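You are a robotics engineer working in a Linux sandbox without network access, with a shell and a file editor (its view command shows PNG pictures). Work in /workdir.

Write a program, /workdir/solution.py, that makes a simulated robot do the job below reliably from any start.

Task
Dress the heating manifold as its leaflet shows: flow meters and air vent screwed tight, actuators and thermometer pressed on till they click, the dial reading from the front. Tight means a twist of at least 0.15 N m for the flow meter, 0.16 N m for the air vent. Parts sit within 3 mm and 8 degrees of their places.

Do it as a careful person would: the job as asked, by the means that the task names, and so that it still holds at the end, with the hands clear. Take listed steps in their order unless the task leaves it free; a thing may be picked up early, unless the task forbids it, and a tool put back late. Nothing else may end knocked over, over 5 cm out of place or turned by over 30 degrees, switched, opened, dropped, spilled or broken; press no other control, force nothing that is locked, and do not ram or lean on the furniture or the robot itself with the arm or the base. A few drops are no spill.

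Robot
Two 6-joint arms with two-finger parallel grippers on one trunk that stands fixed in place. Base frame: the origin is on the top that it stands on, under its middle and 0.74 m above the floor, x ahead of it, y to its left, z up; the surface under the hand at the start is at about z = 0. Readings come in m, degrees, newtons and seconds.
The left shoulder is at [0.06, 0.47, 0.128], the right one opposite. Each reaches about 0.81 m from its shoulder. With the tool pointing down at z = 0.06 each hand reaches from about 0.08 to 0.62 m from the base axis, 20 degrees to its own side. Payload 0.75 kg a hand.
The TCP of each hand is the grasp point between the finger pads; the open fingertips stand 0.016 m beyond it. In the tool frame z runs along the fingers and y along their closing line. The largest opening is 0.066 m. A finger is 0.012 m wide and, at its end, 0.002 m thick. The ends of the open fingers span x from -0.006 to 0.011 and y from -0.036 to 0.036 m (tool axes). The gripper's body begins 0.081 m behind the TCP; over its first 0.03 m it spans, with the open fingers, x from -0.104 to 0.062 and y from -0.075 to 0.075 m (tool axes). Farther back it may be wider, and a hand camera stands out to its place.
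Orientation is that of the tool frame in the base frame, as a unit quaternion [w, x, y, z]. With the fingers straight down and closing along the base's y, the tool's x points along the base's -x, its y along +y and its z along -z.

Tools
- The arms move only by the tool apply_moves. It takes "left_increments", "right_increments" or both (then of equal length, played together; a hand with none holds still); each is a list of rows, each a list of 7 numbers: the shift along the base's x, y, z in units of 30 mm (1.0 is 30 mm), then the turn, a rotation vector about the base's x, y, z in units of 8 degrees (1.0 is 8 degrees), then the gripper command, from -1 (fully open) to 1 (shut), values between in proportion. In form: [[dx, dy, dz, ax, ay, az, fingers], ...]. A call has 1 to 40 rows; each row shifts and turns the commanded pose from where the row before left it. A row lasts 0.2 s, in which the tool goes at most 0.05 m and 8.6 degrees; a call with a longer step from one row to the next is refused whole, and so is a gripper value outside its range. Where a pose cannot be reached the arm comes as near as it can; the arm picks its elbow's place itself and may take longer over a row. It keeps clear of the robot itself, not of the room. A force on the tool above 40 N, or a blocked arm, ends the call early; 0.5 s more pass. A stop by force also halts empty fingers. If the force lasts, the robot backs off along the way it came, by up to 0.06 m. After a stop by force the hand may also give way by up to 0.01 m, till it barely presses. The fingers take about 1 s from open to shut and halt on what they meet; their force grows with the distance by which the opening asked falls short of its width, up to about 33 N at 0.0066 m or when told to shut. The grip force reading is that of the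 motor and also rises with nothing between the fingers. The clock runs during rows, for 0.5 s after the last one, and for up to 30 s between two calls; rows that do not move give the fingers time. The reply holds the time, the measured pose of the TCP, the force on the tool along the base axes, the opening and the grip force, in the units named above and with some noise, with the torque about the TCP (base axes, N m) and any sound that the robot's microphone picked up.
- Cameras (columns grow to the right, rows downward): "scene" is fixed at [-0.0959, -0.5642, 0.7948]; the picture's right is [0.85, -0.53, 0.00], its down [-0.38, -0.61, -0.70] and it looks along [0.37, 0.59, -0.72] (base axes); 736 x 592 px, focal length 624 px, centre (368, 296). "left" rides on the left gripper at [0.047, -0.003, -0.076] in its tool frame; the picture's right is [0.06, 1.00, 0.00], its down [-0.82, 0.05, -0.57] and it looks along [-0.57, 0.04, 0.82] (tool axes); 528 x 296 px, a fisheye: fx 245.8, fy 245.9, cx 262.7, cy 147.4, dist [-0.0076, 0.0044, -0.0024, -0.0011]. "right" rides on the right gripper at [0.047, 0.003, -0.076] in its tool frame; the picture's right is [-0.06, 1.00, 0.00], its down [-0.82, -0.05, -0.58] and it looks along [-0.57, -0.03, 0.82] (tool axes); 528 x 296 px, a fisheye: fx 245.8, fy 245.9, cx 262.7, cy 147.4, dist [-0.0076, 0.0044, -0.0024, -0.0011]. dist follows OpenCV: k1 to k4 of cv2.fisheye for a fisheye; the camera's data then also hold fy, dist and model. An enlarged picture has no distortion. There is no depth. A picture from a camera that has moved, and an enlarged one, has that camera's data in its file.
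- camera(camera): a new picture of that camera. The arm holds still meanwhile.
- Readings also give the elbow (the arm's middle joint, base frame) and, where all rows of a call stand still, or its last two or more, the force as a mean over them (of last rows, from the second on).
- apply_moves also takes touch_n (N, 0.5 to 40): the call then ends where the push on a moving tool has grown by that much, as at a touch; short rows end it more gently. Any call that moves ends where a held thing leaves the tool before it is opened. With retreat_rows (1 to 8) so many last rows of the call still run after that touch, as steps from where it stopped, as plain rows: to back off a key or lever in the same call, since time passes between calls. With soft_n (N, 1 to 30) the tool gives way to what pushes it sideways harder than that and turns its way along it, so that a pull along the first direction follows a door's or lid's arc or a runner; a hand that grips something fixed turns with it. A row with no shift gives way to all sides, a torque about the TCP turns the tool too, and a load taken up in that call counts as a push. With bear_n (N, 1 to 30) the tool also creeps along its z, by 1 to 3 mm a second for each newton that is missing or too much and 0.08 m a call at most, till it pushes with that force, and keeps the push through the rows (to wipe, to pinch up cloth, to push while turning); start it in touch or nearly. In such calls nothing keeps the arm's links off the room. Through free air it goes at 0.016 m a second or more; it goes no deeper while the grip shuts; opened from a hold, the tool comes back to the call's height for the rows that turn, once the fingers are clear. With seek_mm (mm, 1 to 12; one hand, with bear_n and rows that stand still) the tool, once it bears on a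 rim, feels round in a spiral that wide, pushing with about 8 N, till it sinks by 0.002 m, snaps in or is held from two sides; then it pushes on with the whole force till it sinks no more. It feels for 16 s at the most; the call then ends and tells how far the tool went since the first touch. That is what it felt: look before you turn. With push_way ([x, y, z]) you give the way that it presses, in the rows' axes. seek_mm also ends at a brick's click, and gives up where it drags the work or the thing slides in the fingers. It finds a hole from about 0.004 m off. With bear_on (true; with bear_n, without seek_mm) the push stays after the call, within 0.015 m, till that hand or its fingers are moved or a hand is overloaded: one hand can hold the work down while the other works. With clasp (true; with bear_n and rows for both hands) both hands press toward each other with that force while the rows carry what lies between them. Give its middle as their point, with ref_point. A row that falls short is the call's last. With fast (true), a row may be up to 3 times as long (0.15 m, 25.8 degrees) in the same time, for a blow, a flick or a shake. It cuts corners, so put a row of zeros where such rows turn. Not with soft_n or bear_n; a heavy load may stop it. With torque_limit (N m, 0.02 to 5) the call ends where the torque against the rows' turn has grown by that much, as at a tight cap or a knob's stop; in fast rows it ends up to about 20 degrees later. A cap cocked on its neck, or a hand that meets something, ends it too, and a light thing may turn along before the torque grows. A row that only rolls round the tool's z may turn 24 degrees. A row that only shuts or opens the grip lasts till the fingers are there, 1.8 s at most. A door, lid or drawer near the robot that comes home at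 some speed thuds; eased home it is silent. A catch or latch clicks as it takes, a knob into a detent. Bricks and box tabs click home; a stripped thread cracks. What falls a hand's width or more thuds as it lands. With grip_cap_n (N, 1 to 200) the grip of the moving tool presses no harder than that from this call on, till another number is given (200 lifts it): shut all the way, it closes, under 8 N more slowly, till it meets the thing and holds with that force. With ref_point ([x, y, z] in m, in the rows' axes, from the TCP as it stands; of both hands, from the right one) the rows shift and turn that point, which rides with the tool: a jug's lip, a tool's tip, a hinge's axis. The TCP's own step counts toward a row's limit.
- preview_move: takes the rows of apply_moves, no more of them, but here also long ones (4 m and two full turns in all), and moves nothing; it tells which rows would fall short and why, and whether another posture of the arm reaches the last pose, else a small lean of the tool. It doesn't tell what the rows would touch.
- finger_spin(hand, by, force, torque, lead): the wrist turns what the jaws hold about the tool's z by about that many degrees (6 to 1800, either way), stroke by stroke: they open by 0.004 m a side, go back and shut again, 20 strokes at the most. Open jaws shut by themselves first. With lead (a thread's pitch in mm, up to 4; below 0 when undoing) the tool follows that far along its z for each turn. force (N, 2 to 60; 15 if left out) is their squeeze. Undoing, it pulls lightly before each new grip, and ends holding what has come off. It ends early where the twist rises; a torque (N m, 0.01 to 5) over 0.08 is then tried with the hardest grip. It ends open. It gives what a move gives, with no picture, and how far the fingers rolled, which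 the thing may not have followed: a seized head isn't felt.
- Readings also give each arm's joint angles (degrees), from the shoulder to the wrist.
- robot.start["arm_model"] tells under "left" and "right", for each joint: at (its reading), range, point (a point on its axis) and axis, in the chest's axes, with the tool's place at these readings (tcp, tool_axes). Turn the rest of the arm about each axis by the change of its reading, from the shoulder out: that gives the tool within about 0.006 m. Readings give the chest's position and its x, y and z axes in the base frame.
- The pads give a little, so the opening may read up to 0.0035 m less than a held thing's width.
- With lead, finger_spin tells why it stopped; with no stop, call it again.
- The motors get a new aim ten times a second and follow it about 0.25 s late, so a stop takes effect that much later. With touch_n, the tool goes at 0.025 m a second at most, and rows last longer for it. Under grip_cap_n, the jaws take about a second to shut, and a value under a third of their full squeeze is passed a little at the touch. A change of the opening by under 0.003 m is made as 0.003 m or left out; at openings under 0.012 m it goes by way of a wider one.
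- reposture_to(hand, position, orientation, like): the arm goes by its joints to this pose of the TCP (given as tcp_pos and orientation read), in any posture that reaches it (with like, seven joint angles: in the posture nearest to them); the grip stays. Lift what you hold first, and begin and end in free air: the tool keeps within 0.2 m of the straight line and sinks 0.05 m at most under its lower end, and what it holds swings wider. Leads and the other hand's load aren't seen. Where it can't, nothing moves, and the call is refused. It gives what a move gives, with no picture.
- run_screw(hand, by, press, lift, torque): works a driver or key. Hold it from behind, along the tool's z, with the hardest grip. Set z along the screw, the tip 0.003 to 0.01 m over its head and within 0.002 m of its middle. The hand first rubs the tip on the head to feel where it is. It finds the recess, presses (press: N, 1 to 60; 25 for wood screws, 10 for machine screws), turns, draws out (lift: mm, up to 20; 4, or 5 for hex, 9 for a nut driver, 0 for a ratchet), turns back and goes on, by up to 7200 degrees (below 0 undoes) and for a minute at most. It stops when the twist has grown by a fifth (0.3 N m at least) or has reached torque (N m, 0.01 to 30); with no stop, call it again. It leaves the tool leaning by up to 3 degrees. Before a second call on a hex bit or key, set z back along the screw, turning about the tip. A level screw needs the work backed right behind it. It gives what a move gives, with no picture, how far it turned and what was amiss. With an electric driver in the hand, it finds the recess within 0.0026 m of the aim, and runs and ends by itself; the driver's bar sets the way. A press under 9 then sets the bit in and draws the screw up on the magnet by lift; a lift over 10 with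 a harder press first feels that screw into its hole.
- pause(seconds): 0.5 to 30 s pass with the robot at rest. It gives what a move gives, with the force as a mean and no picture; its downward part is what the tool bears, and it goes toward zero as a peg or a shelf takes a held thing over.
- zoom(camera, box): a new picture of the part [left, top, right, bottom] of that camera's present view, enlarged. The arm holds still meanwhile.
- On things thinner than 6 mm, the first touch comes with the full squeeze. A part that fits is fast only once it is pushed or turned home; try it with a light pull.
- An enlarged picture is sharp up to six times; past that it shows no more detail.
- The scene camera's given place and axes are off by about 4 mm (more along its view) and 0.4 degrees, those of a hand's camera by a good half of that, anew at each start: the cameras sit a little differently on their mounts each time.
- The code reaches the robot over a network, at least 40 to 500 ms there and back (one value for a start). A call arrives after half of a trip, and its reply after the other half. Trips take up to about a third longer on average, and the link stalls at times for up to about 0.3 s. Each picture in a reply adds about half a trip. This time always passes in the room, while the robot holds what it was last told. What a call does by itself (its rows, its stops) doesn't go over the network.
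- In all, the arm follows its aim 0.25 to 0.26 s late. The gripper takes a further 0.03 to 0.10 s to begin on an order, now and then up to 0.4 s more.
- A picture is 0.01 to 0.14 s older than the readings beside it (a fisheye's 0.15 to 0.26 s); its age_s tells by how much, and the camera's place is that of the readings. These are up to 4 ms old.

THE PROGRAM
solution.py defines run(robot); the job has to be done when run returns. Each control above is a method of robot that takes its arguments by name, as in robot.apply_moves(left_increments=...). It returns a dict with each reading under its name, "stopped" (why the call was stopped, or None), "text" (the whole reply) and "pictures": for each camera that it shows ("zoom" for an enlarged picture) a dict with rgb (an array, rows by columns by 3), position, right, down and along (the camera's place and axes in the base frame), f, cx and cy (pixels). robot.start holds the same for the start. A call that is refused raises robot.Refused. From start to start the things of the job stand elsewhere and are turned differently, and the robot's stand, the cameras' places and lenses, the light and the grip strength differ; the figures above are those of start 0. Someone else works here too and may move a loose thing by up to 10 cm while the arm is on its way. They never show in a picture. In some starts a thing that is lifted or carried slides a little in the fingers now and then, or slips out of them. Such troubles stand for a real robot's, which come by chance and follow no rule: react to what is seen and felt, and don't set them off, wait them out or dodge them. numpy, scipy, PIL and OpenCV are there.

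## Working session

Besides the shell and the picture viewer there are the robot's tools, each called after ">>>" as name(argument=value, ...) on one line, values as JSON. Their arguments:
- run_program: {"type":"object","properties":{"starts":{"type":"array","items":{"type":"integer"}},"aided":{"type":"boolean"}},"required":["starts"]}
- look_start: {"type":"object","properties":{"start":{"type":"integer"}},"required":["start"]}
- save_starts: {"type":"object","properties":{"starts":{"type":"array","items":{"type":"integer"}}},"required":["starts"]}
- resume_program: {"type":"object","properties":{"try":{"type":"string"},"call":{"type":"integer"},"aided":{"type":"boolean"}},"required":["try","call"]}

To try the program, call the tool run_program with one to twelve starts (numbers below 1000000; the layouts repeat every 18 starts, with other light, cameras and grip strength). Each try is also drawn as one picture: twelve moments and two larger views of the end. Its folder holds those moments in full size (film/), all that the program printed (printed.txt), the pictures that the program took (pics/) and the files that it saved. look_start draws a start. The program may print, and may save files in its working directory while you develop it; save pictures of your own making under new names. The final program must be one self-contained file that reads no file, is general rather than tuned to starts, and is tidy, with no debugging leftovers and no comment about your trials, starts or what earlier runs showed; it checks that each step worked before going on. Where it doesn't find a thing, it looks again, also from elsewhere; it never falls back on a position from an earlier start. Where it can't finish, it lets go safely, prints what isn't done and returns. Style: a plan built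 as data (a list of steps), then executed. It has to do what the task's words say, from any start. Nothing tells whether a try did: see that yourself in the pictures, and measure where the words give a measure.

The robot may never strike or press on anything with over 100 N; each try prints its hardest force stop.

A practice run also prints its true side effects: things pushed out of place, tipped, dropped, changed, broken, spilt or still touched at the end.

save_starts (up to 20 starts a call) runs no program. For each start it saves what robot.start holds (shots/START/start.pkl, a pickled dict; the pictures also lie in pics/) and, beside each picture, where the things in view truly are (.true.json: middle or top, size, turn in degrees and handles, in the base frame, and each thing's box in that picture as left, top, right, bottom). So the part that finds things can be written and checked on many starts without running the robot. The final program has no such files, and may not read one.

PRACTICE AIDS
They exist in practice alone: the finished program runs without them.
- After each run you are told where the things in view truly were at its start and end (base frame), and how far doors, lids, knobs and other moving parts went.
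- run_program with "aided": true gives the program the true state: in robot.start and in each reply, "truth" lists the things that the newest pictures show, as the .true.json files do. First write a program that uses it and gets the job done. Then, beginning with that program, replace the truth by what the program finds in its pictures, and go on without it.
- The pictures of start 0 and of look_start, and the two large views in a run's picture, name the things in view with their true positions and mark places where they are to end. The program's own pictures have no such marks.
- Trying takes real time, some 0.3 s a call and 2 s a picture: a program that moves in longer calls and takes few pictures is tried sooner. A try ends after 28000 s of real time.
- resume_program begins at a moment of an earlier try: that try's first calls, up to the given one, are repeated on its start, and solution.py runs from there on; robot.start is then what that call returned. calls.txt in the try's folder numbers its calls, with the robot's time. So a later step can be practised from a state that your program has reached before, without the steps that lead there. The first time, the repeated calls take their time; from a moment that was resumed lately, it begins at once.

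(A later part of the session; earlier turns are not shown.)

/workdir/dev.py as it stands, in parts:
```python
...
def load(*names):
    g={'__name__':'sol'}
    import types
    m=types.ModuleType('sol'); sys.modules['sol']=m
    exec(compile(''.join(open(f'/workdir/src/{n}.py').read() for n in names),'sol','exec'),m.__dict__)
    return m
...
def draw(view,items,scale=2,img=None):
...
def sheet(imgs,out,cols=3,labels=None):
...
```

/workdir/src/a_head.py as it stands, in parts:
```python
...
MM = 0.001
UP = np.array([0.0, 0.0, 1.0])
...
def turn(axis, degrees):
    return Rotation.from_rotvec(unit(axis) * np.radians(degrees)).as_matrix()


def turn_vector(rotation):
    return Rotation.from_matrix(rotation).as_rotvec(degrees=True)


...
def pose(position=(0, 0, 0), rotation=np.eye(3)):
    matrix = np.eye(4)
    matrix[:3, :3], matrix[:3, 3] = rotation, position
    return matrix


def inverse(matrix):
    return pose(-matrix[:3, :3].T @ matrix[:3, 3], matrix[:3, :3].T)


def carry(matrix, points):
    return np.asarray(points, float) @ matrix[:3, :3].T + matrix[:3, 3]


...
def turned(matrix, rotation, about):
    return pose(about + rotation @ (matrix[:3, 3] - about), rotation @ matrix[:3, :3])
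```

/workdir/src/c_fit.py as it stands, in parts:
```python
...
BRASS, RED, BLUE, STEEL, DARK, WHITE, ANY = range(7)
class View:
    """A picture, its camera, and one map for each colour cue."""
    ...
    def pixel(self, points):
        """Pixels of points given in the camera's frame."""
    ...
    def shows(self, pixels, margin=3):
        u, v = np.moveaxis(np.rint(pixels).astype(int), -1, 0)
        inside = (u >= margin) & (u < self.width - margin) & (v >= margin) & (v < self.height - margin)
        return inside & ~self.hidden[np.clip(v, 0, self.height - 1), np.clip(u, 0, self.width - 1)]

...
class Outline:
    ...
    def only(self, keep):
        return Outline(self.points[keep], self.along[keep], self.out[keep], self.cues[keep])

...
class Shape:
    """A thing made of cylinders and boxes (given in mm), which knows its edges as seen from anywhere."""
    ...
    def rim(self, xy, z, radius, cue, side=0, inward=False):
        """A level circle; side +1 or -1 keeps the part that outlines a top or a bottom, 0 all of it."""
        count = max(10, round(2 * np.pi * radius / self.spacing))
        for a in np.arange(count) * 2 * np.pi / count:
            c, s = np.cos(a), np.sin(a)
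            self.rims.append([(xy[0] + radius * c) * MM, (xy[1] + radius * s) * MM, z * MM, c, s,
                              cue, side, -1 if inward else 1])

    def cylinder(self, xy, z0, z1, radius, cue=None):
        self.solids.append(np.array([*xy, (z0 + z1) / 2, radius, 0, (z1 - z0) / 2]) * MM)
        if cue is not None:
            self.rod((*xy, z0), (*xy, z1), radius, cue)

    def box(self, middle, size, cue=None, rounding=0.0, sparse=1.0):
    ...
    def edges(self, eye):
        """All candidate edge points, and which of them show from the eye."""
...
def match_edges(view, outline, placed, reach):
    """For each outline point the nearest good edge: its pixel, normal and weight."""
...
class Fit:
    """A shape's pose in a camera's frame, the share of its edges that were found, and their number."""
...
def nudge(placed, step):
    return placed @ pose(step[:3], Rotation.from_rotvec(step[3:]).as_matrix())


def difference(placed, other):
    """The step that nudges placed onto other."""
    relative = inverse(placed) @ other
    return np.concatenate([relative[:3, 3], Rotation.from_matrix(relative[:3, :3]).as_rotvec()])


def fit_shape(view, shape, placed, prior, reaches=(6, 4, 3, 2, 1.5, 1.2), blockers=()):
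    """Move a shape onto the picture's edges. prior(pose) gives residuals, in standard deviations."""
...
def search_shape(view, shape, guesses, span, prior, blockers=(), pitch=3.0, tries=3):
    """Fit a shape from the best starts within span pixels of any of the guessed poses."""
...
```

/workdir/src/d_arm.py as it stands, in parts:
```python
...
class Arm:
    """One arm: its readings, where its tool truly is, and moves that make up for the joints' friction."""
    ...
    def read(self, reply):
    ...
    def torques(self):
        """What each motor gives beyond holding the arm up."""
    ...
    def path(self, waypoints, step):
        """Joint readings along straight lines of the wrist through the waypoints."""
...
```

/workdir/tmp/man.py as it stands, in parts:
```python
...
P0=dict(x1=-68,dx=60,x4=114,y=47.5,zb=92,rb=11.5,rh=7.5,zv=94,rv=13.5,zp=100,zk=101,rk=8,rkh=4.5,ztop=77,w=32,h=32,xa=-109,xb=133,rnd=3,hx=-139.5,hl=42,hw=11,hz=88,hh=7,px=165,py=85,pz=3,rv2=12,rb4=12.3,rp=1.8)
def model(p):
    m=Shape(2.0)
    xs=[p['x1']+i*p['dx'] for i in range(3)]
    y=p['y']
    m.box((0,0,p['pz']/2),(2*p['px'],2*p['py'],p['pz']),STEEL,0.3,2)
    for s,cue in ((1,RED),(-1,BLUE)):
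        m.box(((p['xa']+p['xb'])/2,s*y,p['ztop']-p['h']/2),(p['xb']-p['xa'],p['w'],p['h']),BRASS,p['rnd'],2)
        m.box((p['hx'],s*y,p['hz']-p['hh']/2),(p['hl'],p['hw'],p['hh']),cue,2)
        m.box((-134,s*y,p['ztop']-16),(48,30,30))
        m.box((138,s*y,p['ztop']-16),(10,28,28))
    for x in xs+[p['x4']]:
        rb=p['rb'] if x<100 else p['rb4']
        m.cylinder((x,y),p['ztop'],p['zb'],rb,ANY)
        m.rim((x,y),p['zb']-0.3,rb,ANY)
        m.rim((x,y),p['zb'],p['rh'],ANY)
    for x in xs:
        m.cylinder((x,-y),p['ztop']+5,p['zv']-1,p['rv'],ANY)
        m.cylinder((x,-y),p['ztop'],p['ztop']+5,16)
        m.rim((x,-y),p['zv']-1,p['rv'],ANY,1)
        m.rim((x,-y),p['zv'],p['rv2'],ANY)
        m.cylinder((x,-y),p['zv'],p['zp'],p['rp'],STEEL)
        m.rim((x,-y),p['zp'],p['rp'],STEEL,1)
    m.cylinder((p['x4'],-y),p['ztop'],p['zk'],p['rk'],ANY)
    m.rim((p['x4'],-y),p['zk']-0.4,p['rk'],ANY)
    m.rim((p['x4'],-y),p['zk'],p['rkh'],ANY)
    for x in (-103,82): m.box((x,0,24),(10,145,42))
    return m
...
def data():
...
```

```bash
cd /workdir && cat > src/e_parts.py <<'E'
# ---------------------------------------------------------------- the kit (mm)

BOARD_TOP = 9 * MM
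PORT_X, END_X, BAR_Y = (-64.8, -4.8, 55.2), 118.2, 47.5
BAR_TOP, BOSS_TOP, VALVE_TOP, POCKET_TOP = 75.3, 90.0, 91.9, 99.1


def manifold_shape():
    """Origin under the plate's middle, the ball valves toward -x, the red bar toward +y."""
    shape = Shape(2.0)
    shape.box((0, 0, 1.5), (328, 172.4, 3), STEEL, 0.3, 2)
    for y, cue in ((BAR_Y, RED), (-BAR_Y, BLUE)):
        shape.box((15.2, y, BAR_TOP - 16.3), (248.6, 33, 32.6), BRASS, 3.5, 2)
        shape.box((-136.8, y, BAR_TOP + 7.6), (43.3, 11.4, 7.4), cue, 2)
        shape.box((-134, y, BAR_TOP - 16), (48, 30, 30))
        shape.box((144, y, BAR_TOP - 16), (10, 28, 28))
    for x in (*PORT_X, END_X):
        shape.cylinder((x, BAR_Y), BAR_TOP, BOSS_TOP, 12.35, ANY)
        shape.rim((x, BAR_Y), BOSS_TOP - 0.3, 12.35, ANY)
        shape.rim((x, BAR_Y), BOSS_TOP, 8.2, ANY)
    for x in PORT_X:
        shape.cylinder((x, -BAR_Y), BAR_TOP, BAR_TOP + 5, 16)
        shape.cylinder((x, -BAR_Y), BAR_TOP + 5, VALVE_TOP - 1, 13.3, ANY)
        shape.rim((x, -BAR_Y), VALVE_TOP - 1, 13.3, ANY, 1)
        shape.rim((x, -BAR_Y), VALVE_TOP, 12, ANY)
        shape.cylinder((x, -BAR_Y), VALVE_TOP, VALVE_TOP + 5.1, 2, STEEL)
        shape.rim((x, -BAR_Y), VALVE_TOP + 5.1, 2, STEEL, 1)
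    shape.cylinder((END_X, -BAR_Y), BAR_TOP, POCKET_TOP, 8.8, ANY)
    shape.rim((END_X, -BAR_Y), POCKET_TOP - 0.4, 8.8, ANY)
    shape.rim((END_X, -BAR_Y), POCKET_TOP, 4.4, ANY)
    for x in (-103, 82):
        shape.box((x, 0, 24), (10, 145, 42))
    return shape


E
cat > tmp/cal2.py <<'E'
import sys; sys.path.insert(0,'/workdir')
from dev import *
S=load('a_head','b_kin','c_fit','d_arm','e_parts'); globals().update({k:v for k,v in S.__dict__.items() if not k.startswith('__')})
def fingers(v):
    dark=(cv2.GaussianBlur(v.rgb,(0,0),1.5).max(2)<75).astype(np.uint8)
    n,l=cv2.connectedComponents(cv2.morphologyEx(dark,cv2.MORPH_OPEN,np.ones((7,7),np.uint8)))
    ids=set(l[-3].tolist()+l[v.height*2//3:,2].tolist()+l[v.height*2//3:,-3].tolist())-{0}
    v.hidden=cv2.dilate(np.isin(l,list(ids)).astype(np.uint8),np.ones((9,9),np.uint8))>0
m=manifold_shape(); out=[]; ims=[]
for d in sys.argv[1:]:
    L=pickle.load(open(d+'/log.pkl','rb')); M=[t for t in L['start']['truth'] if t['name']=='heating manifold'][0]
    T=pose([*M['centre'][:2],0.009],turn(UP,M['yaw'])); arms={n:Arm(None,n,L['start']) for n in('left','right')}
    for e in L['log']:
        if e['call']=='apply_moves':
            for a in arms.values(): a.read(e['r'])
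        if e['call']!='zoom' or e['tag'][0]!='cal': continue
        a=arms[e['tag'][1]]; v=View(e['r']['pictures']['zoom']); fingers(v); g=inverse(v.pose)@T
        pr=lambda at: difference(g,at)/[.03,.03,.03,.1,.1,.1]
        f=search_shape(v,m,[turned(g,turn(UP,x),np.zeros(3)) for x in (-4,-2,0,2,4)],v.f*0.12,pr)
        C=T@inverse(f.placed)
        print(d[-8:],a.name,'sup %.2f'%f.support,f.count,(C[:3,3]-v.pose[:3,3])*1000,turn_vector(C[:3,:3]@v.pose[:3,:3].T),'mount',(difference(a.camera,v.pose)*[1e3,1e3,1e3,57,57,57]).round(1))
        out.append(dict(d=d,h=a.name,joints=a.joints,reading=a.reading,cam=v.pose,fit=(f.placed,f.support,f.count,f.information),T=T,tau=a.torques(),mount=a.mount,sh=a.shoulder))
        ims.append(cv2.resize(draw(v,[(m,f.placed)],1),None,fx=.55,fy=.55,interpolation=cv2.INTER_AREA))
pickle.dump(out,open('tmp/cal2.pkl','wb')); sheet(ims[:26],'tmp/a.png',7)
E
python3 tmp/cal2.py runs/009_start12 runs/009_start9
```

```text
_start12 left sup 0.85 1008 [-6.81  2.07 -2.85] [-1.33  2.32  0.01] mount [ 0.5  0.9  0.9 -0.1 -0.   0.1]
_start12 left sup 0.80 817 [-6.5   3.9  -5.11] [-0.9   1.2   1.87] mount [ 0.3  0.9  1.2 -0.2 -0.1  0. ]
_start12 left sup 0.86 1059 [-5.18  2.12 -4.19] [-1.52  2.39 -0.76] mount [ 0.6  1.1  0.7 -0.1 -0.1  0. ]
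_start12 left sup 0.84 986 [-2.84  4.29 -4.56] [-1.76  2.69  0.  ] mount [ 0.6  1.5  0.7 -0.2 -0.  -0. ]
_start12 left sup 0.84 872 [-1.54  4.8  -4.66] [-1.75  2.65 -0.09] mount [ 0.4  1.2  0.4 -0.2 -0.   0. ]
_start12 left sup 0.86 796 [-1.87  4.65 -4.94] [-1.59  2.43 -0.  ] mount [ 0.2  1.3  0.7 -0.1  0.   0.1]
_start12 left sup 0.90 774 [-2.8   4.25 -2.98] [-1.17  2.98  0.05] mount [-0.1  0.5  0.1 -0.2 -0.  -0. ]
_start12 left sup 0.77 1044 [-0.84  4.35 -5.78] [-2.27  2.52  0.14] mount [ 1.3  1.4  1.1 -0.1  0.1  0.1]
_start12 left sup 0.93 716 [-3.22  3.99 -3.14] [-1.2   2.78 -0.47] mount [ 0.2 -0.  -0.5 -0.  -0.1  0. ]
_start12 left sup 0.62 746 [-4.47  6.07  0.04] [-2.8   0.11 -0.48] mount [ 2.1  1.4  0.6 -0.   0.   0. ]
_start12 left sup 0.86 714 [-1.98  4.76 -4.87] [-1.43  2.29  0.32] mount [ 0.5  1.1  1.  -0.2  0.   0.1]
_start12 left sup 0.87 838 [-4.4   4.82 -5.71] [-0.32  2.83  0.45] mount [ 0.1  0.7  0.9 -0.1  0.  -0. ]
_start12 left sup 0.81 888 [-2.    3.74 -2.79] [-2.43  1.53  0.96] mount [ 0.9  1.1  1.3 -0.1  0.   0. ]
_start12 right sup 0.85 993 [-10.3    1.35  -4.27] [ 2.06  1.68 -0.57] mount [-1.5 -0.7 -0.2 -0.  -0.1  0. ]
_start12 right sup 0.73 846 [-7.39  3.44 -6.45] [ 2.23  1.56 -1.31] mount [-1.3 -0.9 -0.4  0.1  0.1  0. ]
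_start12 right sup 0.82 1090 [-8.3  -1.73 -4.76] [ 2.22  1.71 -0.07] mount [-1.  -0.7 -0.7  0.1 -0.1  0.1]
_start12 right sup 0.86 934 [-8.   -1.74 -3.97] [ 2.27  1.76 -0.62] mount [-1.1 -0.8 -0.8  0.  -0.   0. ]
_start12 right sup 0.90 837 [-7.62 -2.24 -3.37] [ 2.25  1.77 -0.56] mount [-1.2 -0.4 -0.3  0.1  0.1  0. ]
_start12 right sup 0.87 770 [-7.57 -1.51 -3.46] [ 2.26  1.58 -0.59] mount [-0.9 -0.8  0.1  0.1 -0.1  0. ]
_start12 right sup 0.70 1046 [-6.82 -4.56 -6.15] [ 2.55  1.6  -0.67] mount [-1.4 -1.7 -1.3 -0.  -0.   0. ]
_start12 right sup 0.88 607 [-6.35  1.19 -1.11] [ 1.9   2.17 -0.76] mount [-0.5  0.1 -0.  -0.  -0.1  0. ]
_start12 right sup 0.65 682 [-10.09  -6.64   0.28] [ 2.71 -1.01 -0.12] mount [-0.6 -2.4 -1.4  0.1  0.   0. ]
_start12 right sup 0.90 698 [-3.17  0.99  0.61] [ 2.09  2.35 -0.44] mount [ 0.6  0.2  0.  -0.1  0.1  0.1]
_start12 right sup 0.90 697 [-7.03 -0.25 -3.37] [ 2.19  1.64 -0.83] mount [-1.4 -0.8 -0.4  0.  -0.  -0. ]
_start12 right sup 0.75 904 [-8.44 -0.5  -4.34] [ 2.45  0.89 -1.2 ] mount [-1.5 -1.  -0.7  0.1  0.   0. ]
_start12 right sup 0.87 814 [-7.31  0.33 -4.19] [ 1.66  2.24 -0.79] mount [-1.  -0.7 -0.   0.   0.1 -0. ]
9_start9 left sup 0.84 928 [-2.33 -3.59 -7.62] [ 0.64 -3.51  0.  ] mount [-1.3  0.9  0.4 -0.1 -0.  -0. ]
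9_start9 left sup 0.72 558 [ 3.22  2.21 -7.79] [-0.27 -2.81 -2.91] mount [-1.4  0.9  0.6 -0.1 -0.2 -0. ]
9_start9 left sup 0.87 930 [-4.32 -2.94 -9.11] [ 0.51 -3.57  0.75] mount [-1.3  0.7  0.6 -0.1 -0.  -0. ]
9_start9 left sup 0.89 818 [ -4.76  -1.83 -10.2 ] [ 0.49 -3.71  0.2 ] mount [-1.2  0.8  0.4 -0.  -0.1 -0.1]
9_start9 left sup 0.89 742 [ -5.35  -1.24 -10.75] [ 0.24 -3.75  0.52] mount [-1.7  0.4  0.6 -0.1 -0.1 -0. ]
9_start9 left sup 0.93 769 [ -4.67  -2.27 -10.26] [ 0.25 -3.65  0.39] mount [-1.1  0.7  0.2 -0.1 -0.1 -0. ]
9_start9 left sup 0.86 893 [ -6.93  -2.49 -13.15] [-0.27 -3.74  0.23] mount [-0.6  0.   0.  -0.1 -0.  -0. ]
9_start9 left sup 0.88 804 [-3.02 -1.94 -6.82] [ 1.06 -3.8   0.2 ] mount [-1.6  2.   1.   0.  -0.1 -0.1]
9_start9 left sup 0.82 955 [ -8.25  -5.4  -12.77] [-0.2  -3.57  1.13] mount [ 0.4 -0.1 -0.2 -0.1  0.  -0. ]
9_start9 left sup 0.83 864 [-3.65 -2.77 -5.8 ] [ 0.72 -3.83  1.1 ] mount [-0.6  2.5  1.4 -0.1 -0.1 -0.1]
9_start9 left sup 0.95 543 [-4.3  -2.85 -9.45] [ 0.37 -3.44  0.04] mount [-1.1  1.2  0.7 -0.1 -0.  -0.1]
9_start9 left sup 0.87 934 [ -4.43  -3.42 -10.15] [-0.52 -3.47 -0.82] mount [-1.1  0.8  0.1 -0.1 -0.1 -0.1]
9_start9 left sup 0.89 784 [-2.78 -1.17 -8.83] [ 1.51 -3.28  0.  ] mount [-1.8  1.2  0.9 -0.1  0.  -0.1]
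9_start9 right sup 0.71 973 [ 4.28 -2.15  6.98] [-3.56 -1.61  2.43] mount [ 0.7 -0.7 -1.1 -0.1 -0.   0.2]
9_start9 right sup 0.73 838 [  2.72 -10.08  -4.31] [-2.49 -1.78  3.06] mount [ 0.6 -0.3 -1.1 -0.  -0.   0.2]
9_start9 right sup 0.69 999 [ 1.58 11.66  9.73] [-4.49 -1.57  1.97] mount [ 0.6 -1.3 -1.  -0.1 -0.   0.2]
9_start9 right sup 0.64 885 [-1.8  19.64  6.12] [-6.53 -2.15  2.09] mount [ 0.7 -1.3 -0.8 -0.   0.   0. ]
9_start9 right sup 0.58 793 [-1.83 12.39  0.59] [-4.95 -1.94  2.13] mount [ 1.  -1.2 -1.   0.  -0.1  0.1]
9_start9 right sup 0.60 803 [-3.22 13.17 -2.06] [-4.98 -2.42  1.76] mount [ 0.7 -0.9 -1.   0.1 -0.   0.1]
9_start9 right sup 0.58 690 [0.27 6.95 7.25] [-4.53 -1.45  2.27] mount [ 1.9 -1.5 -0.9 -0.  -0.   0.1]
9_start9 right sup 0.64 1054 [-0.15  4.37 -7.43] [-2.03 -1.97  2.37] mount [-0.3 -0.6 -0.3 -0.   0.  -0. ]
9_start9 right sup 0.62 755 [0.92 9.2  3.34] [-4.64 -1.18  1.86] mount [ 2.8 -0.9 -0.7 -0.1 -0.1  0.1]
9_start9 right sup 0.90 860 [ -0.59   8.59 -11.11] [-2.87 -2.33  2.04] mount [ 0.1  0.6  0.3  0.  -0.   0. ]
9_start9 right sup 0.87 675 [-0.87  4.23 -7.99] [-2.14 -2.1   2.17] mount [ 0.3 -0.9 -1.5  0.   0.1  0.1]
9_start9 right sup 0.73 821 [-0.16  3.04 -5.24] [-2.43 -1.32  2.38] mount [ 1.2 -1.  -1.4 -0.1  0.   0.2]
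9_start9 right sup 0.61 909 [ 0.1   8.23 -1.74] [-4.52 -3.09  2.37] mount [ 0.9 -0.8 -1.2 -0.  -0.   0.1]
```

View /workdir/tmp/a.png

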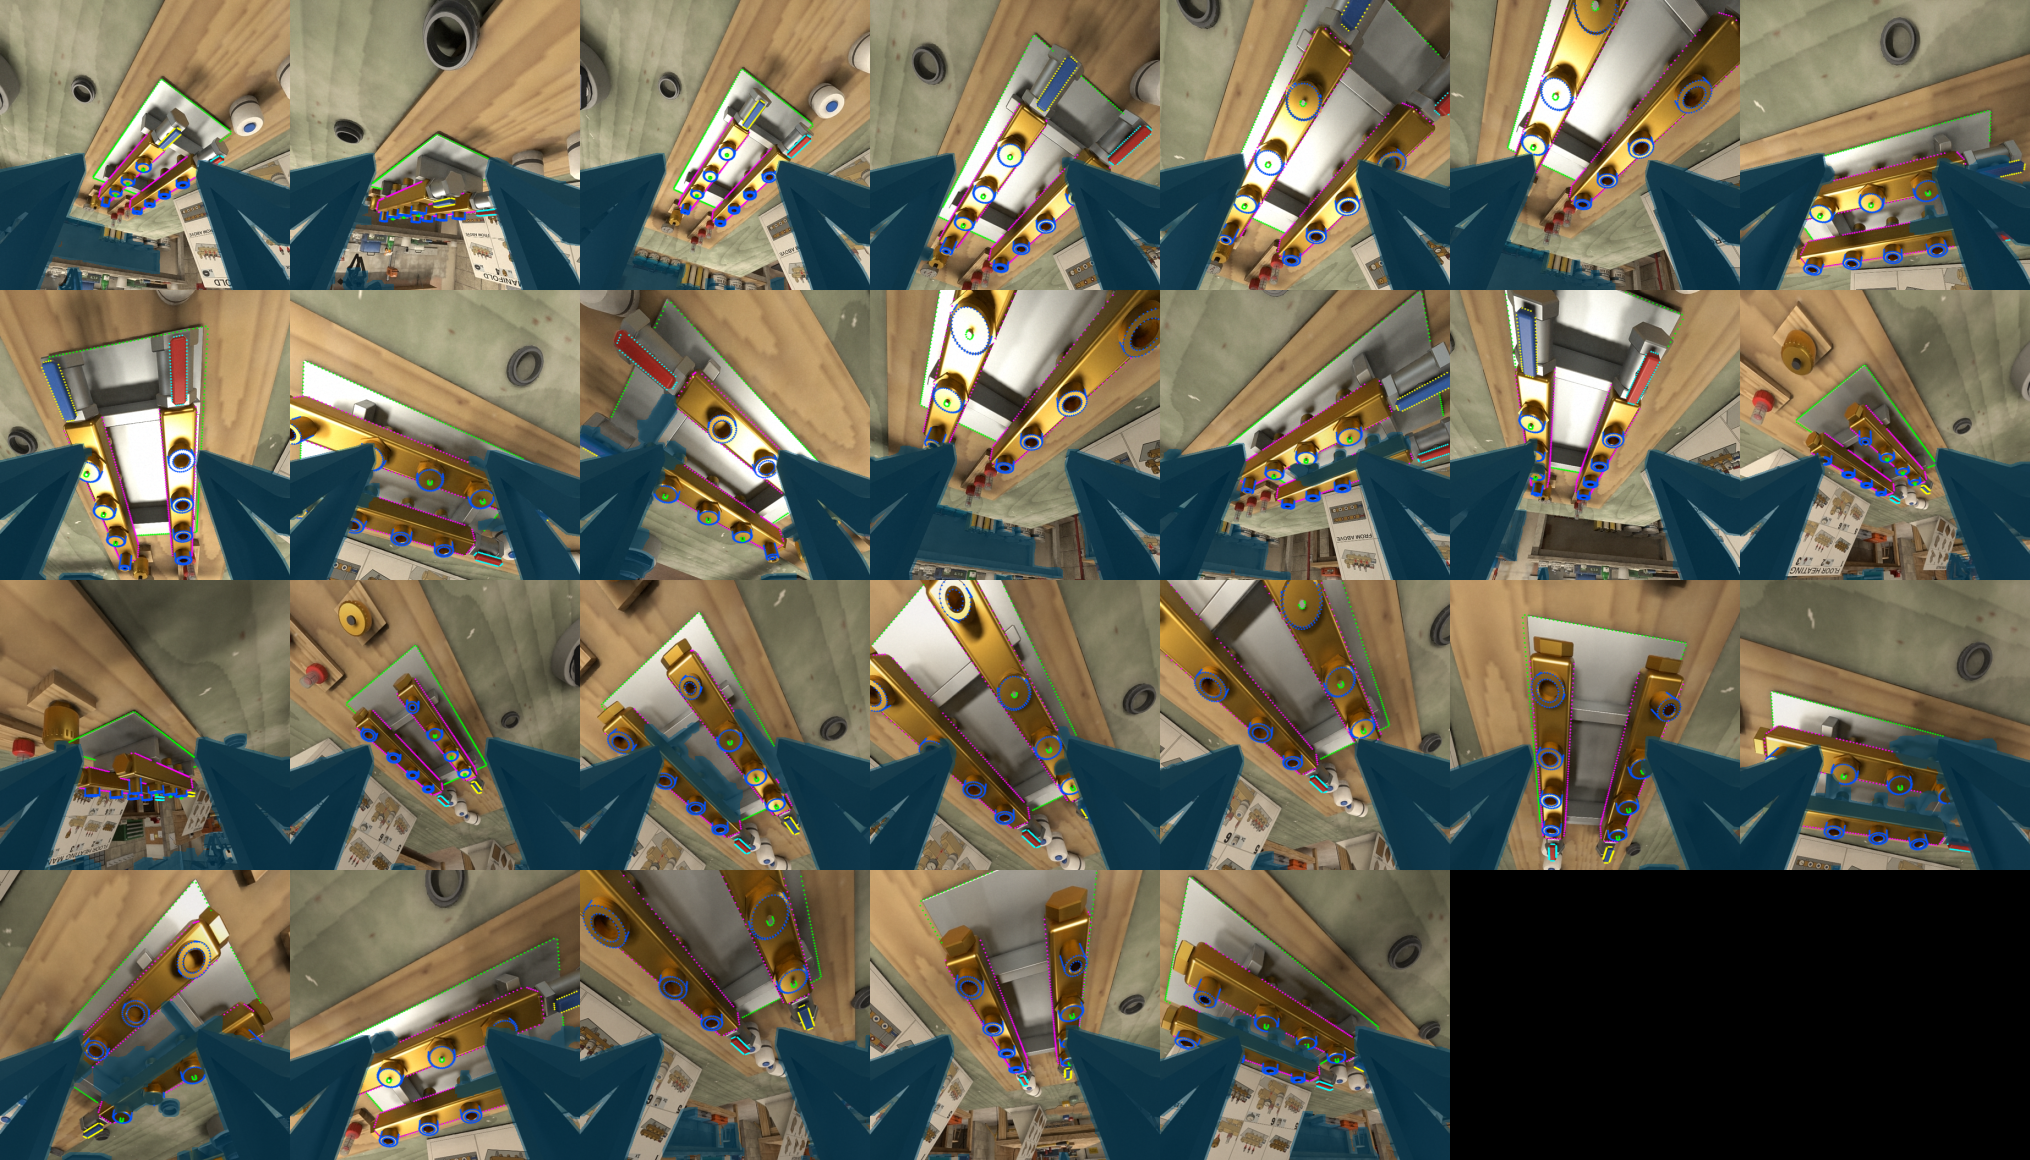

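```bash
cd /workdir && cat > tmp/v1.py <<'E'
import sys; sys.path.insert(0,'/workdir')
from dev import *
S=load('a_head','b_kin','c_fit','d_arm','e_parts'); globals().update({k:v for k,v in S.__dict__.items() if not k.startswith('__')})
O=pickle.load(open('tmp/cal2.pkl','rb')); m=manifold_shape()
V=[]
for d in ('runs/009_start12','runs/009_start9'):
    V+=[View(e['r']['pictures']['zoom']) for e in pickle.load(open(d+'/log.pkl','rb'))['log'] if e['call']=='zoom' and e['tag'][0]=='cal']
sheet([draw(V[i],[(m,O[i]['fit'][0])],1.25) for i in (42,43,45,46,9,21)],'tmp/a.png',3)
E
python3 tmp/v1.py
```

```text
(no output)
```

View /workdir/tmp/a.png

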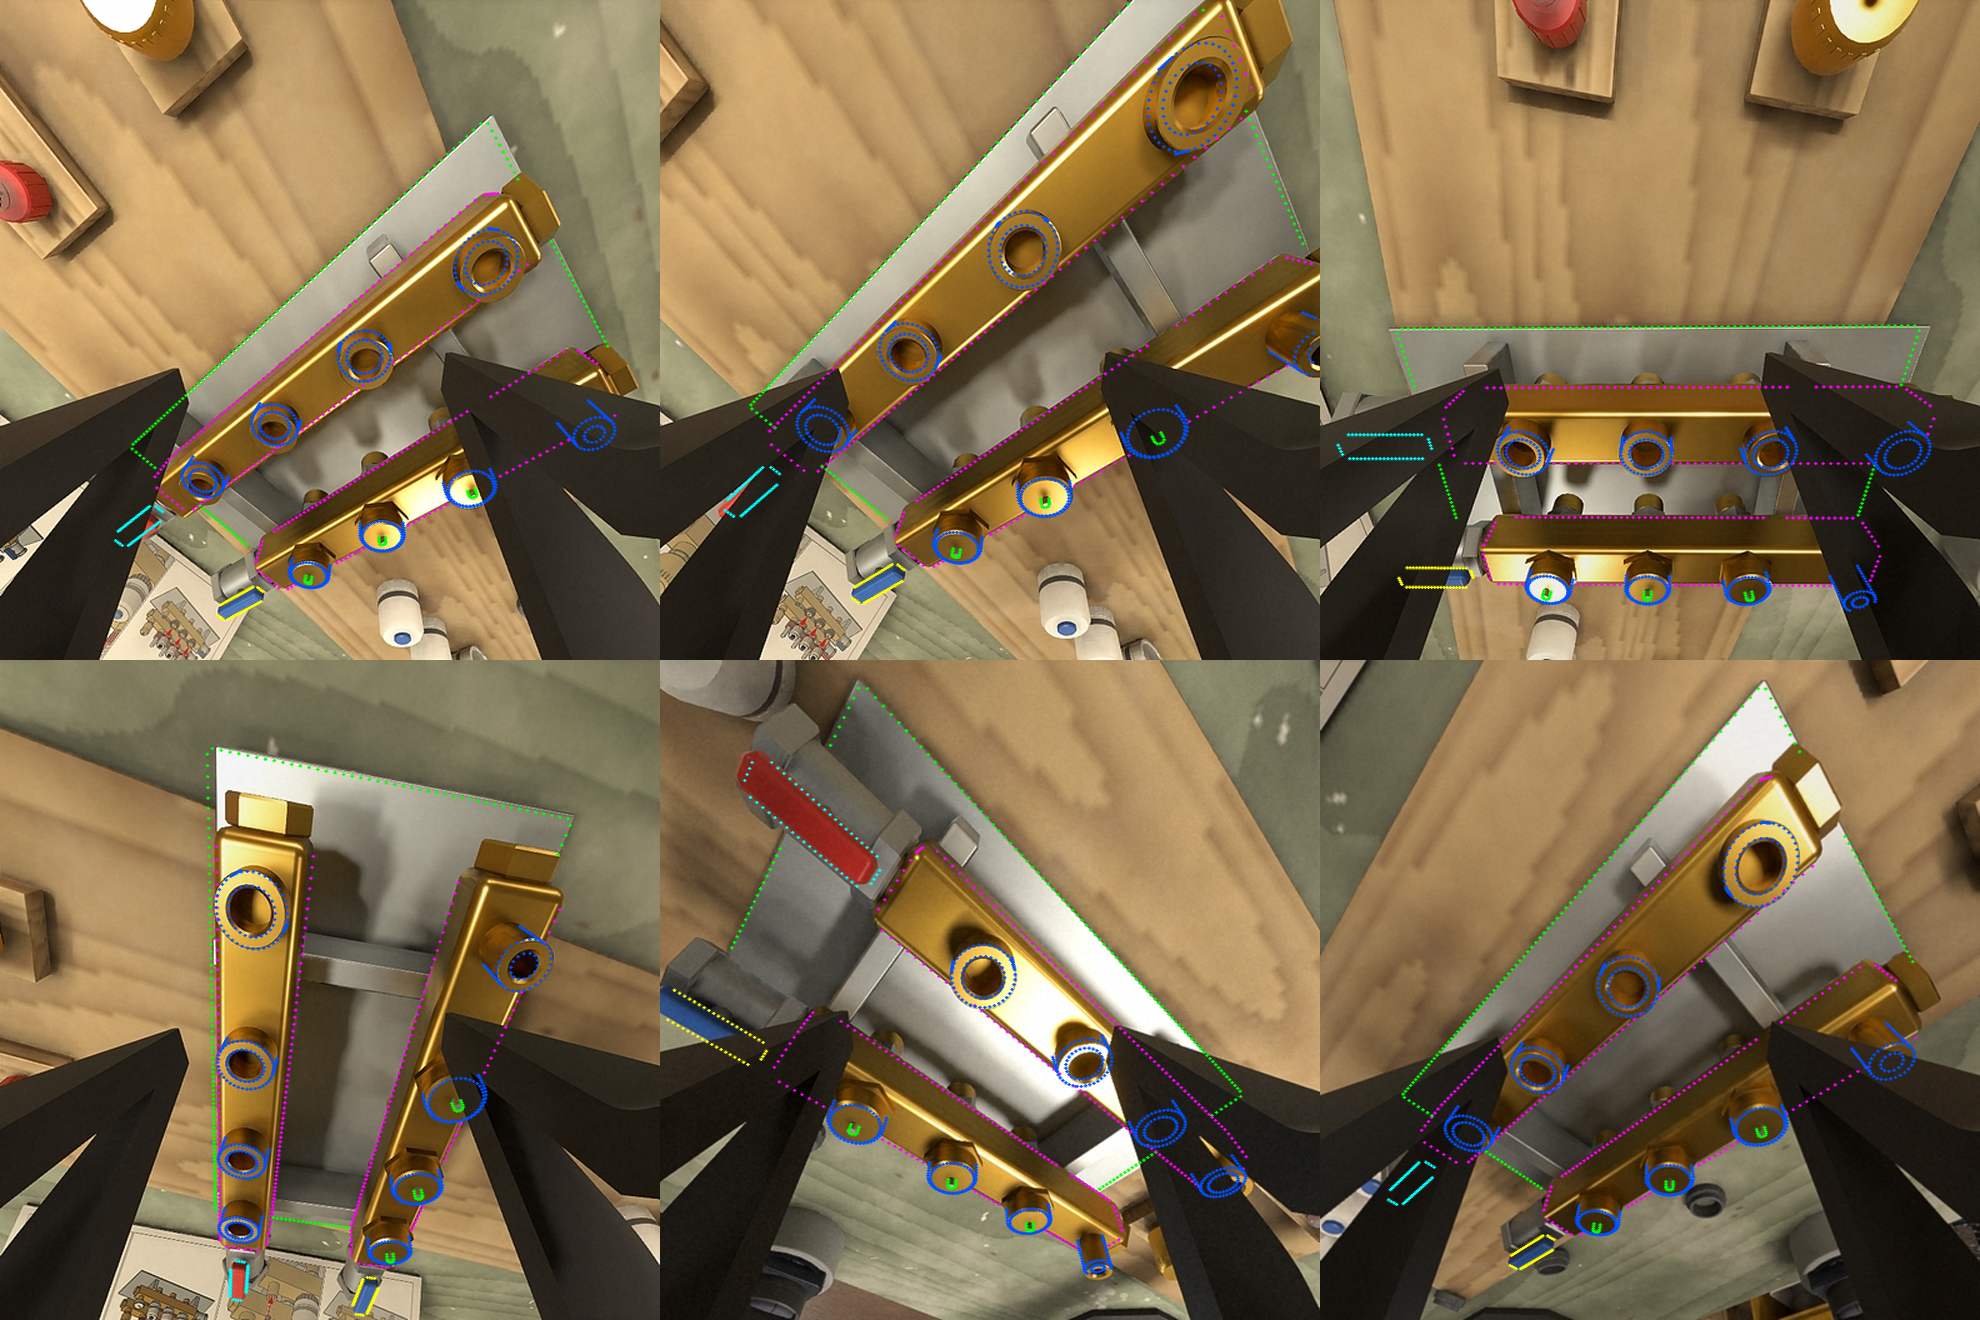

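```bash
cd /workdir && cat > tmp/v2.py <<'E'
import sys; sys.path.insert(0,'/workdir')
from dev import *
S=load('a_head','b_kin','c_fit','d_arm','e_parts'); globals().update({k:v for k,v in S.__dict__.items() if not k.startswith('__')})
exec(open('tmp/cal2.py').read().split('def fingers')[1].split('m=manifold')[0].join(['def fingers','']))
O=pickle.load(open('tmp/cal2.pkl','rb')); m=manifold_shape()
V=[]
for d in ('runs/009_start12','runs/009_start9'):
    V+=[View(e['r']['pictures']['zoom']) for e in pickle.load(open(d+'/log.pkl','rb'))['log'] if e['call']=='zoom' and e['tag'][0]=='cal']
for v in V: fingers(v)
for name,reaches in (('a',(6,4,3,2,1.5,1.2)),('b',(12,10,8,6,5,4,3,2,1.5,1.2)),('c',(16,16,12,12,8,8,6,6,4,4,3,2,1.5,1.2))):
    sup=[];t=time.time()
    for v,o in zip(V,O):
        g=inverse(v.pose)@o['T']; pr=lambda at: difference(g,at)/[.03,.03,.03,.1,.1,.1]
        f=fit_shape(v,m,o['fit'][0],pr,reaches); sup.append(f.support)
    print(name,(time.time()-t)/52,np.array(sup))
E
python3 tmp/v2.py
```

```text
a 0.13435021272072425 [0.85 0.8  0.86 0.84 0.83 0.86 0.9  0.76 0.93 0.6  0.86 0.87 0.81 0.84 0.73 0.82 0.86 0.9  0.87 0.7  0.88 0.65 0.9  0.9  0.75 0.87 0.84 0.72 0.87 0.89 0.88 0.93 0.85 0.88 0.82 0.83 0.94 0.87 0.89
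 0.72 0.71 0.69 0.62 0.56 0.58 0.59 0.73 0.63 0.9  0.87 0.79 0.61]
b 0.2273716009580172 [0.85 0.8  0.86 0.84 0.84 0.87 0.9  0.76 0.93 0.61 0.86 0.87 0.81 0.85 0.7  0.82 0.86 0.9  0.87 0.7  0.88 0.65 0.9  0.9  0.75 0.86 0.84 0.71 0.87 0.89 0.88 0.93 0.85 0.88 0.82 0.83 0.94 0.87 0.89
 0.72 0.71 0.69 0.58 0.56 0.58 0.59 0.73 0.63 0.9  0.87 0.8  0.61]
c 0.3154888703272893 [0.85 0.81 0.86 0.84 0.84 0.86 0.9  0.76 0.93 0.61 0.86 0.87 0.81 0.85 0.7  0.82 0.86 0.9  0.87 0.7  0.88 0.65 0.9  0.9  0.75 0.87 0.84 0.71 0.87 0.89 0.88 0.93 0.85 0.88 0.82 0.83 0.94 0.87 0.89
 0.72 0.71 0.69 0.58 0.55 0.58 0.59 0.74 0.62 0.9  0.87 0.79 0.61]
```

```bash
cd /workdir && cat > tmp/v3.py <<'E'
exec(open('tmp/v2.py').read().split('for name,reaches')[0])
rng=np.random.default_rng(0); ims=[]
for i in (42,43,45,46,9,21,19,14):
    v,o=V[i],O[i]
    g=inverse(v.pose)@o['T']; pr=lambda at: difference(g,at)/[.03,.03,.03,.1,.1,.1]
    best=Fit(*o['fit']); tr=[]
    for k in range(14):
        w,U=np.linalg.eigh(np.linalg.inv(best.information)); step=U@(np.sqrt(w)*rng.normal(size=6))*40
        f=fit_shape(v,m,nudge(best.placed,step),pr,(4,3,2,1.5,1.2)); tr.append(f.support)
        if f.support>best.support: best=f
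    C=o['T']@inverse(best.placed)
    print(i,round(o['fit'][1],2),np.array(tr),(C[:3,3]-v.pose[:3,3])*1000,turn_vector(C[:3,:3]@v.pose[:3,:3].T))
    ims.append(draw(v,[(m,best.placed)],1.25))
sheet(ims[:6],'tmp/a.png',3)
E
python3 tmp/v3.py
```

```text
42 0.64 [0.63 0.42 0.32 0.57 0.62 0.59 0.44 0.38 0.3  0.43 0.57 0.34 0.39 0.31] [-1.8  19.64  6.12] [-6.53 -2.15  2.09]
43 0.58 [0.39 0.52 0.59 0.37 0.42 0.42 0.43 0.59 0.41 0.33 0.58 0.58 0.39 0.53] [-1.29 13.01  1.33] [-5.1  -1.75  2.16]
45 0.58 [0.32 0.54 0.67 0.39 0.5  0.58 0.43 0.41 0.24 0.55 0.37 0.25 0.57 0.43] [-0.74 16.48 13.93] [-6.89 -1.58  2.29]
46 0.64 [0.39 0.4  0.46 0.27 0.34 0.25 0.4  0.73 0.24 0.73 0.48 0.73 0.59 0.5 ] [-0.64  5.11 -8.73] [-2.08 -2.27  2.23]
9 0.62 [0.35 0.62 0.24 0.62 0.32 0.77 0.53 0.51 0.61 0.6  0.58 0.38 0.32 0.62] [ 0.75  3.81 -6.48] [-2.24  2.52 -0.37]
21 0.65 [0.37 0.35 0.43 0.45 0.6  0.59 0.46 0.57 0.38 0.33 0.49 0.65 0.45 0.49] [-10.09  -6.64   0.28] [ 2.71 -1.01 -0.12]
19 0.7 [0.7  0.7  0.48 0.56 0.46 0.34 0.49 0.7  0.36 0.6  0.69 0.69 0.7  0.7 ] [-6.82 -4.56 -6.15] [ 2.55  1.6  -0.67]
14 0.73 [0.35 0.36 0.35 0.68 0.34 0.5  0.52 0.37 0.44 0.35 0.5  0.67 0.39 0.54] [-7.39  3.44 -6.45] [ 2.23  1.56 -1.31]
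```

```bash
cd /workdir && cat tmp/cal.py
```

```text
import sys; sys.path.insert(0,'/workdir/tmp')
from man import *
D=data()
for e,(pl,sup) in zip(D,pickle.load(open('tmp/placed.pkl','rb'))): e['placed']=pl; e['sup']=sup
D=[e for e in D if e['k']=='zoom' and e['sup']>0.35]
P=pickle.load(open('tmp/P.pkl','rb'))
for k in P: P[k]*=60/60.27
P.update(dx=60,px=165,py=85,pz=3)
for e in D:
    v=e['v']; g0=inverse(v.pose)@e['T']
    e['placed']=search_shape(v,model(P),[e['placed']],20,lambda at: difference(g0,at)/[.03,.03,.03,.1,.1,.1],pitch=2,tries=2).placed
keys=[k for k in P if k not in('dx','pz')]
for it in range(5):
    m=model(P); ms=[model({**P,k:P[k]+1e-4}) for k in keys]
    H=np.eye(len(keys))*0.5; g=np.zeros(len(keys)); sups=[]
    reach=[2,2,1.5,1.2,1.2][it]
    for e in D:
        v=e['v']; g0=inverse(v.pose)@e['T']
        f=fit_shape(v,m,e['placed'],lambda at: difference(g0,at)/[.03,.03,.03,.1,.1,.1],(reach,reach)); e['placed']=pl=f.placed; sups.append(f.support)
        eye=inverse(pl)[:3,3]
        o,sh=m.edges(eye); pts=carry(pl,o.points); sh&=(pts[:,2]>0.01)&v.shows(v.pixel(pts)); oo=o.only(sh)
        rr=reach*(1.5 if e['cam']=='scene' else 1)
        found,n,w=match_edges(v,oo,pl,rr)
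        res=lambda pl,p: np.sum((v.pixel(carry(pl,p))-found)*n,1)
        r=res(pl,oo.points)
        A=np.column_stack([(res(nudge(pl,d),oo.points)-r)/1e-5 for d in np.eye(6)*1e-5])
        cols=[]
        for mm in ms:
            o2,_=mm.edges(eye)
            cols.append((res(pl,o2.points[sh])-r)/1e-4 if len(o2.points)==len(sh) else 0*r)
        B=np.column_stack(cols); w=w/(1+(r/(0.5*rr))**2)
        AA=np.linalg.inv(A.T@(w[:,None]*A)+np.eye(6)*100); AB=A.T@(w[:,None]*B)
        H+=B.T@(w[:,None]*B)-AB.T@AA@AB; g+=B.T@(w*r)-AB.T@AA@(A.T@(w*r))
    st=-np.linalg.solve(H,g)
    for k,s in zip(keys,st): P[k]+=1.3*s
    print(it,np.mean(sups).round(3),{k:round(float(x),2) for k,x in P.items()} if it in (2,4) else '')
m=model(P)
pickle.dump(P,open('tmp/P.pkl','wb'))
sheet([draw(D[i]['v'],[(m,D[i]['placed'])],1.2) for i in (3,5,19,26)],'tmp/b.png',2)

pickle.dump([(e['d'],e['cam'],e['placed']) for e in D],open('tmp/placed2.pkl','wb'))
```

```bash
cd /workdir && cat > tmp/cal3.py <<'E'
import sys; sys.path.insert(0,'/workdir/tmp')
from man import *
import man
D=data(); PL=pickle.load(open('tmp/placed2.pkl','rb'))
for e,(pl,sup) in zip(D,pickle.load(open('tmp/placed.pkl','rb'))): e['sup']=sup
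D=[e for e in D if e['k']=='zoom' and e['sup']>0.35]
for e,p in zip(D,PL): e['placed']=p[2]
D=[e for e in D if e['cam']!='scene' and 'start3' not in e['d']]
O=pickle.load(open('tmp/cal2.pkl','rb')); V=[]
for d in ('runs/009_start12','runs/009_start9'):
    V+=[View(e['r']['pictures']['zoom']) for e in pickle.load(open(d+'/log.pkl','rb'))['log'] if e['call']=='zoom' and e['tag'][0]=='cal']
for v,o in zip(V,O): fingers(v); D.append(dict(v=v,T=o['T'],placed=o['fit'][0],cam=o['h'],d=o['d']))
src=open('tmp/man.py').read(); src=src[src.index('def model'):src.index('def fingers')].replace("m.box((0,0,p['pz']/2)","m.box((p['ox'],p['oy'],p['oz']+p['pz']/2)")
exec(src)
if len(sys.argv)>1:
    P,PL=pickle.load(open('tmp/P3.pkl','rb'))
    for e,p in zip(D,PL): e['placed']=p
else:
    P=pickle.load(open('tmp/P.pkl','rb')); P.update(ox=0,oy=0,oz=-4,px=165,py=85)
keys=[k for k in P if k not in('dx','pz','x1','zb')]
for it in range(7):
    m=model(P); ms=[model({**P,k:P[k]+1e-4}) for k in keys]
    H=np.eye(len(keys))*0.5; g=np.zeros(len(keys)); sups=[]
    reach=[5,4,3,2,2,1.5,1.2][it] if len(sys.argv)==1 else [3,2,2,1.5,1.5,1.2,1.2][it]
    for e in D:
        v=e['v']; g0=inverse(v.pose)@e['T']
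        f=fit_shape(v,m,e['placed'],lambda at: difference(g0,at)/[.03,.03,.03,.1,.1,.1],(reach+2,reach,reach)); e['placed']=pl=f.placed; sups.append(f.support)
        eye=inverse(pl)[:3,3]
        o,sh=m.edges(eye); pts=carry(pl,o.points); sh&=(pts[:,2]>0.01)&v.shows(v.pixel(pts)); oo=o.only(sh)
        rr=reach
        found,n,w=match_edges(v,oo,pl,rr)
        res=lambda pl,p: np.sum((v.pixel(carry(pl,p))-found)*n,1)
        r=res(pl,oo.points)
        A=np.column_stack([(res(nudge(pl,d),oo.points)-r)/1e-5 for d in np.eye(6)*1e-5])
        cols=[]
        for mm in ms:
            o2,_=mm.edges(eye)
            cols.append((res(pl,o2.points[sh])-r)/1e-4 if len(o2.points)==len(sh) else 0*r)
        B=np.column_stack(cols); w=w/(1+(r/(0.5*rr))**2)
        AA=np.linalg.inv(A.T@(w[:,None]*A)+np.eye(6)*100); AB=A.T@(w[:,None]*B)
        H+=B.T@(w[:,None]*B)-AB.T@AA@AB; g+=B.T@(w*r)-AB.T@AA@(A.T@(w*r))
    st=-np.linalg.solve(H,g)
    for k,s in zip(keys,st): P[k]+=1.4*s
    print(it,np.mean(sups).round(3),{k:round(float(x),2) for k,x in P.items() if it==6 or k in('ox','oy','oz','px','py','y','ztop')},flush=True)
print(np.array(sups))
pickle.dump((P,[e['placed'] for e in D]),open('tmp/P3.pkl','wb'))
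E
time python3 tmp/cal3.py
```

```text
0 0.96 {'y': 47.48, 'ztop': 76.59, 'px': 164.62, 'py': 84.67, 'ox': -0.05, 'oy': -2.81, 'oz': 0.99}
1 0.959 {'y': 47.48, 'ztop': 76.58, 'px': 164.53, 'py': 84.52, 'ox': 0.0, 'oy': -2.58, 'oz': 0.55}
2 0.953 {'y': 47.48, 'ztop': 76.58, 'px': 164.58, 'py': 84.52, 'ox': -0.0, 'oy': -2.63, 'oz': 0.44}
3 0.925 {'y': 47.47, 'ztop': 75.82, 'px': 164.2, 'py': 84.1, 'ox': 0.1, 'oy': -2.5, 'oz': 0.29}
4 0.929 {'y': 47.47, 'ztop': 75.86, 'px': 164.14, 'py': 84.1, 'ox': 0.14, 'oy': -2.51, 'oz': 0.33}
5 0.898 {'y': 47.47, 'ztop': 75.8, 'px': 164.1, 'py': 84.1, 'ox': 0.16, 'oy': -2.49, 'oz': 0.28}
6 0.857 {'x1': -64.74, 'dx': 60.0, 'x4': 118.31, 'y': 47.47, 'zb': 89.96, 'rb': 12.27, 'rh': 7.59, 'zv': 92.06, 'rv': 13.28, 'zp': 97.28, 'zk': 99.91, 'rk': 8.83, 'rkh': 4.51, 'ztop': 75.73, 'w': 33.35, 'h': 33.39, 'xa': -109.47, 'xb': 139.93, 'rnd': 4.54, 'hx': -136.66, 'hl': 42.82, 'hw': 11.07, 'hz': 87.25, 'hh': 8.21, 'px': 164.08, 'py': 84.09, 'pz': 3.0, 'rv2': 12.02, 'rb4': 12.26, 'rp': 1.92, 'ox': 0.16, 'oy': -2.49, 'oz': 0.18}
[0.92 0.9  0.87 0.93 0.83 0.89 0.88 0.86 0.85 0.84 0.85 0.82 0.8  0.78 0.89 0.85 0.87 0.87 0.79 0.79 0.9  0.82 0.89 0.81 0.88 0.84 0.86 0.87 0.83 0.84 0.93 0.84 0.93 0.83 0.82 0.9  0.84 0.86 0.69
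 0.84 0.85 0.89 0.85 0.7  0.9  0.86 0.91 0.86 0.76 0.89 0.87 0.76 0.87 0.91 0.9  0.91 0.87 0.89 0.82 0.84 0.89 0.9  0.9  0.88 0.81 0.88 0.88 0.85 0.86 0.9  0.77 0.91 0.87 0.85 0.9  0.87]
real	4m11.052s
user	4m9.829s
sys	0m1.172s
```

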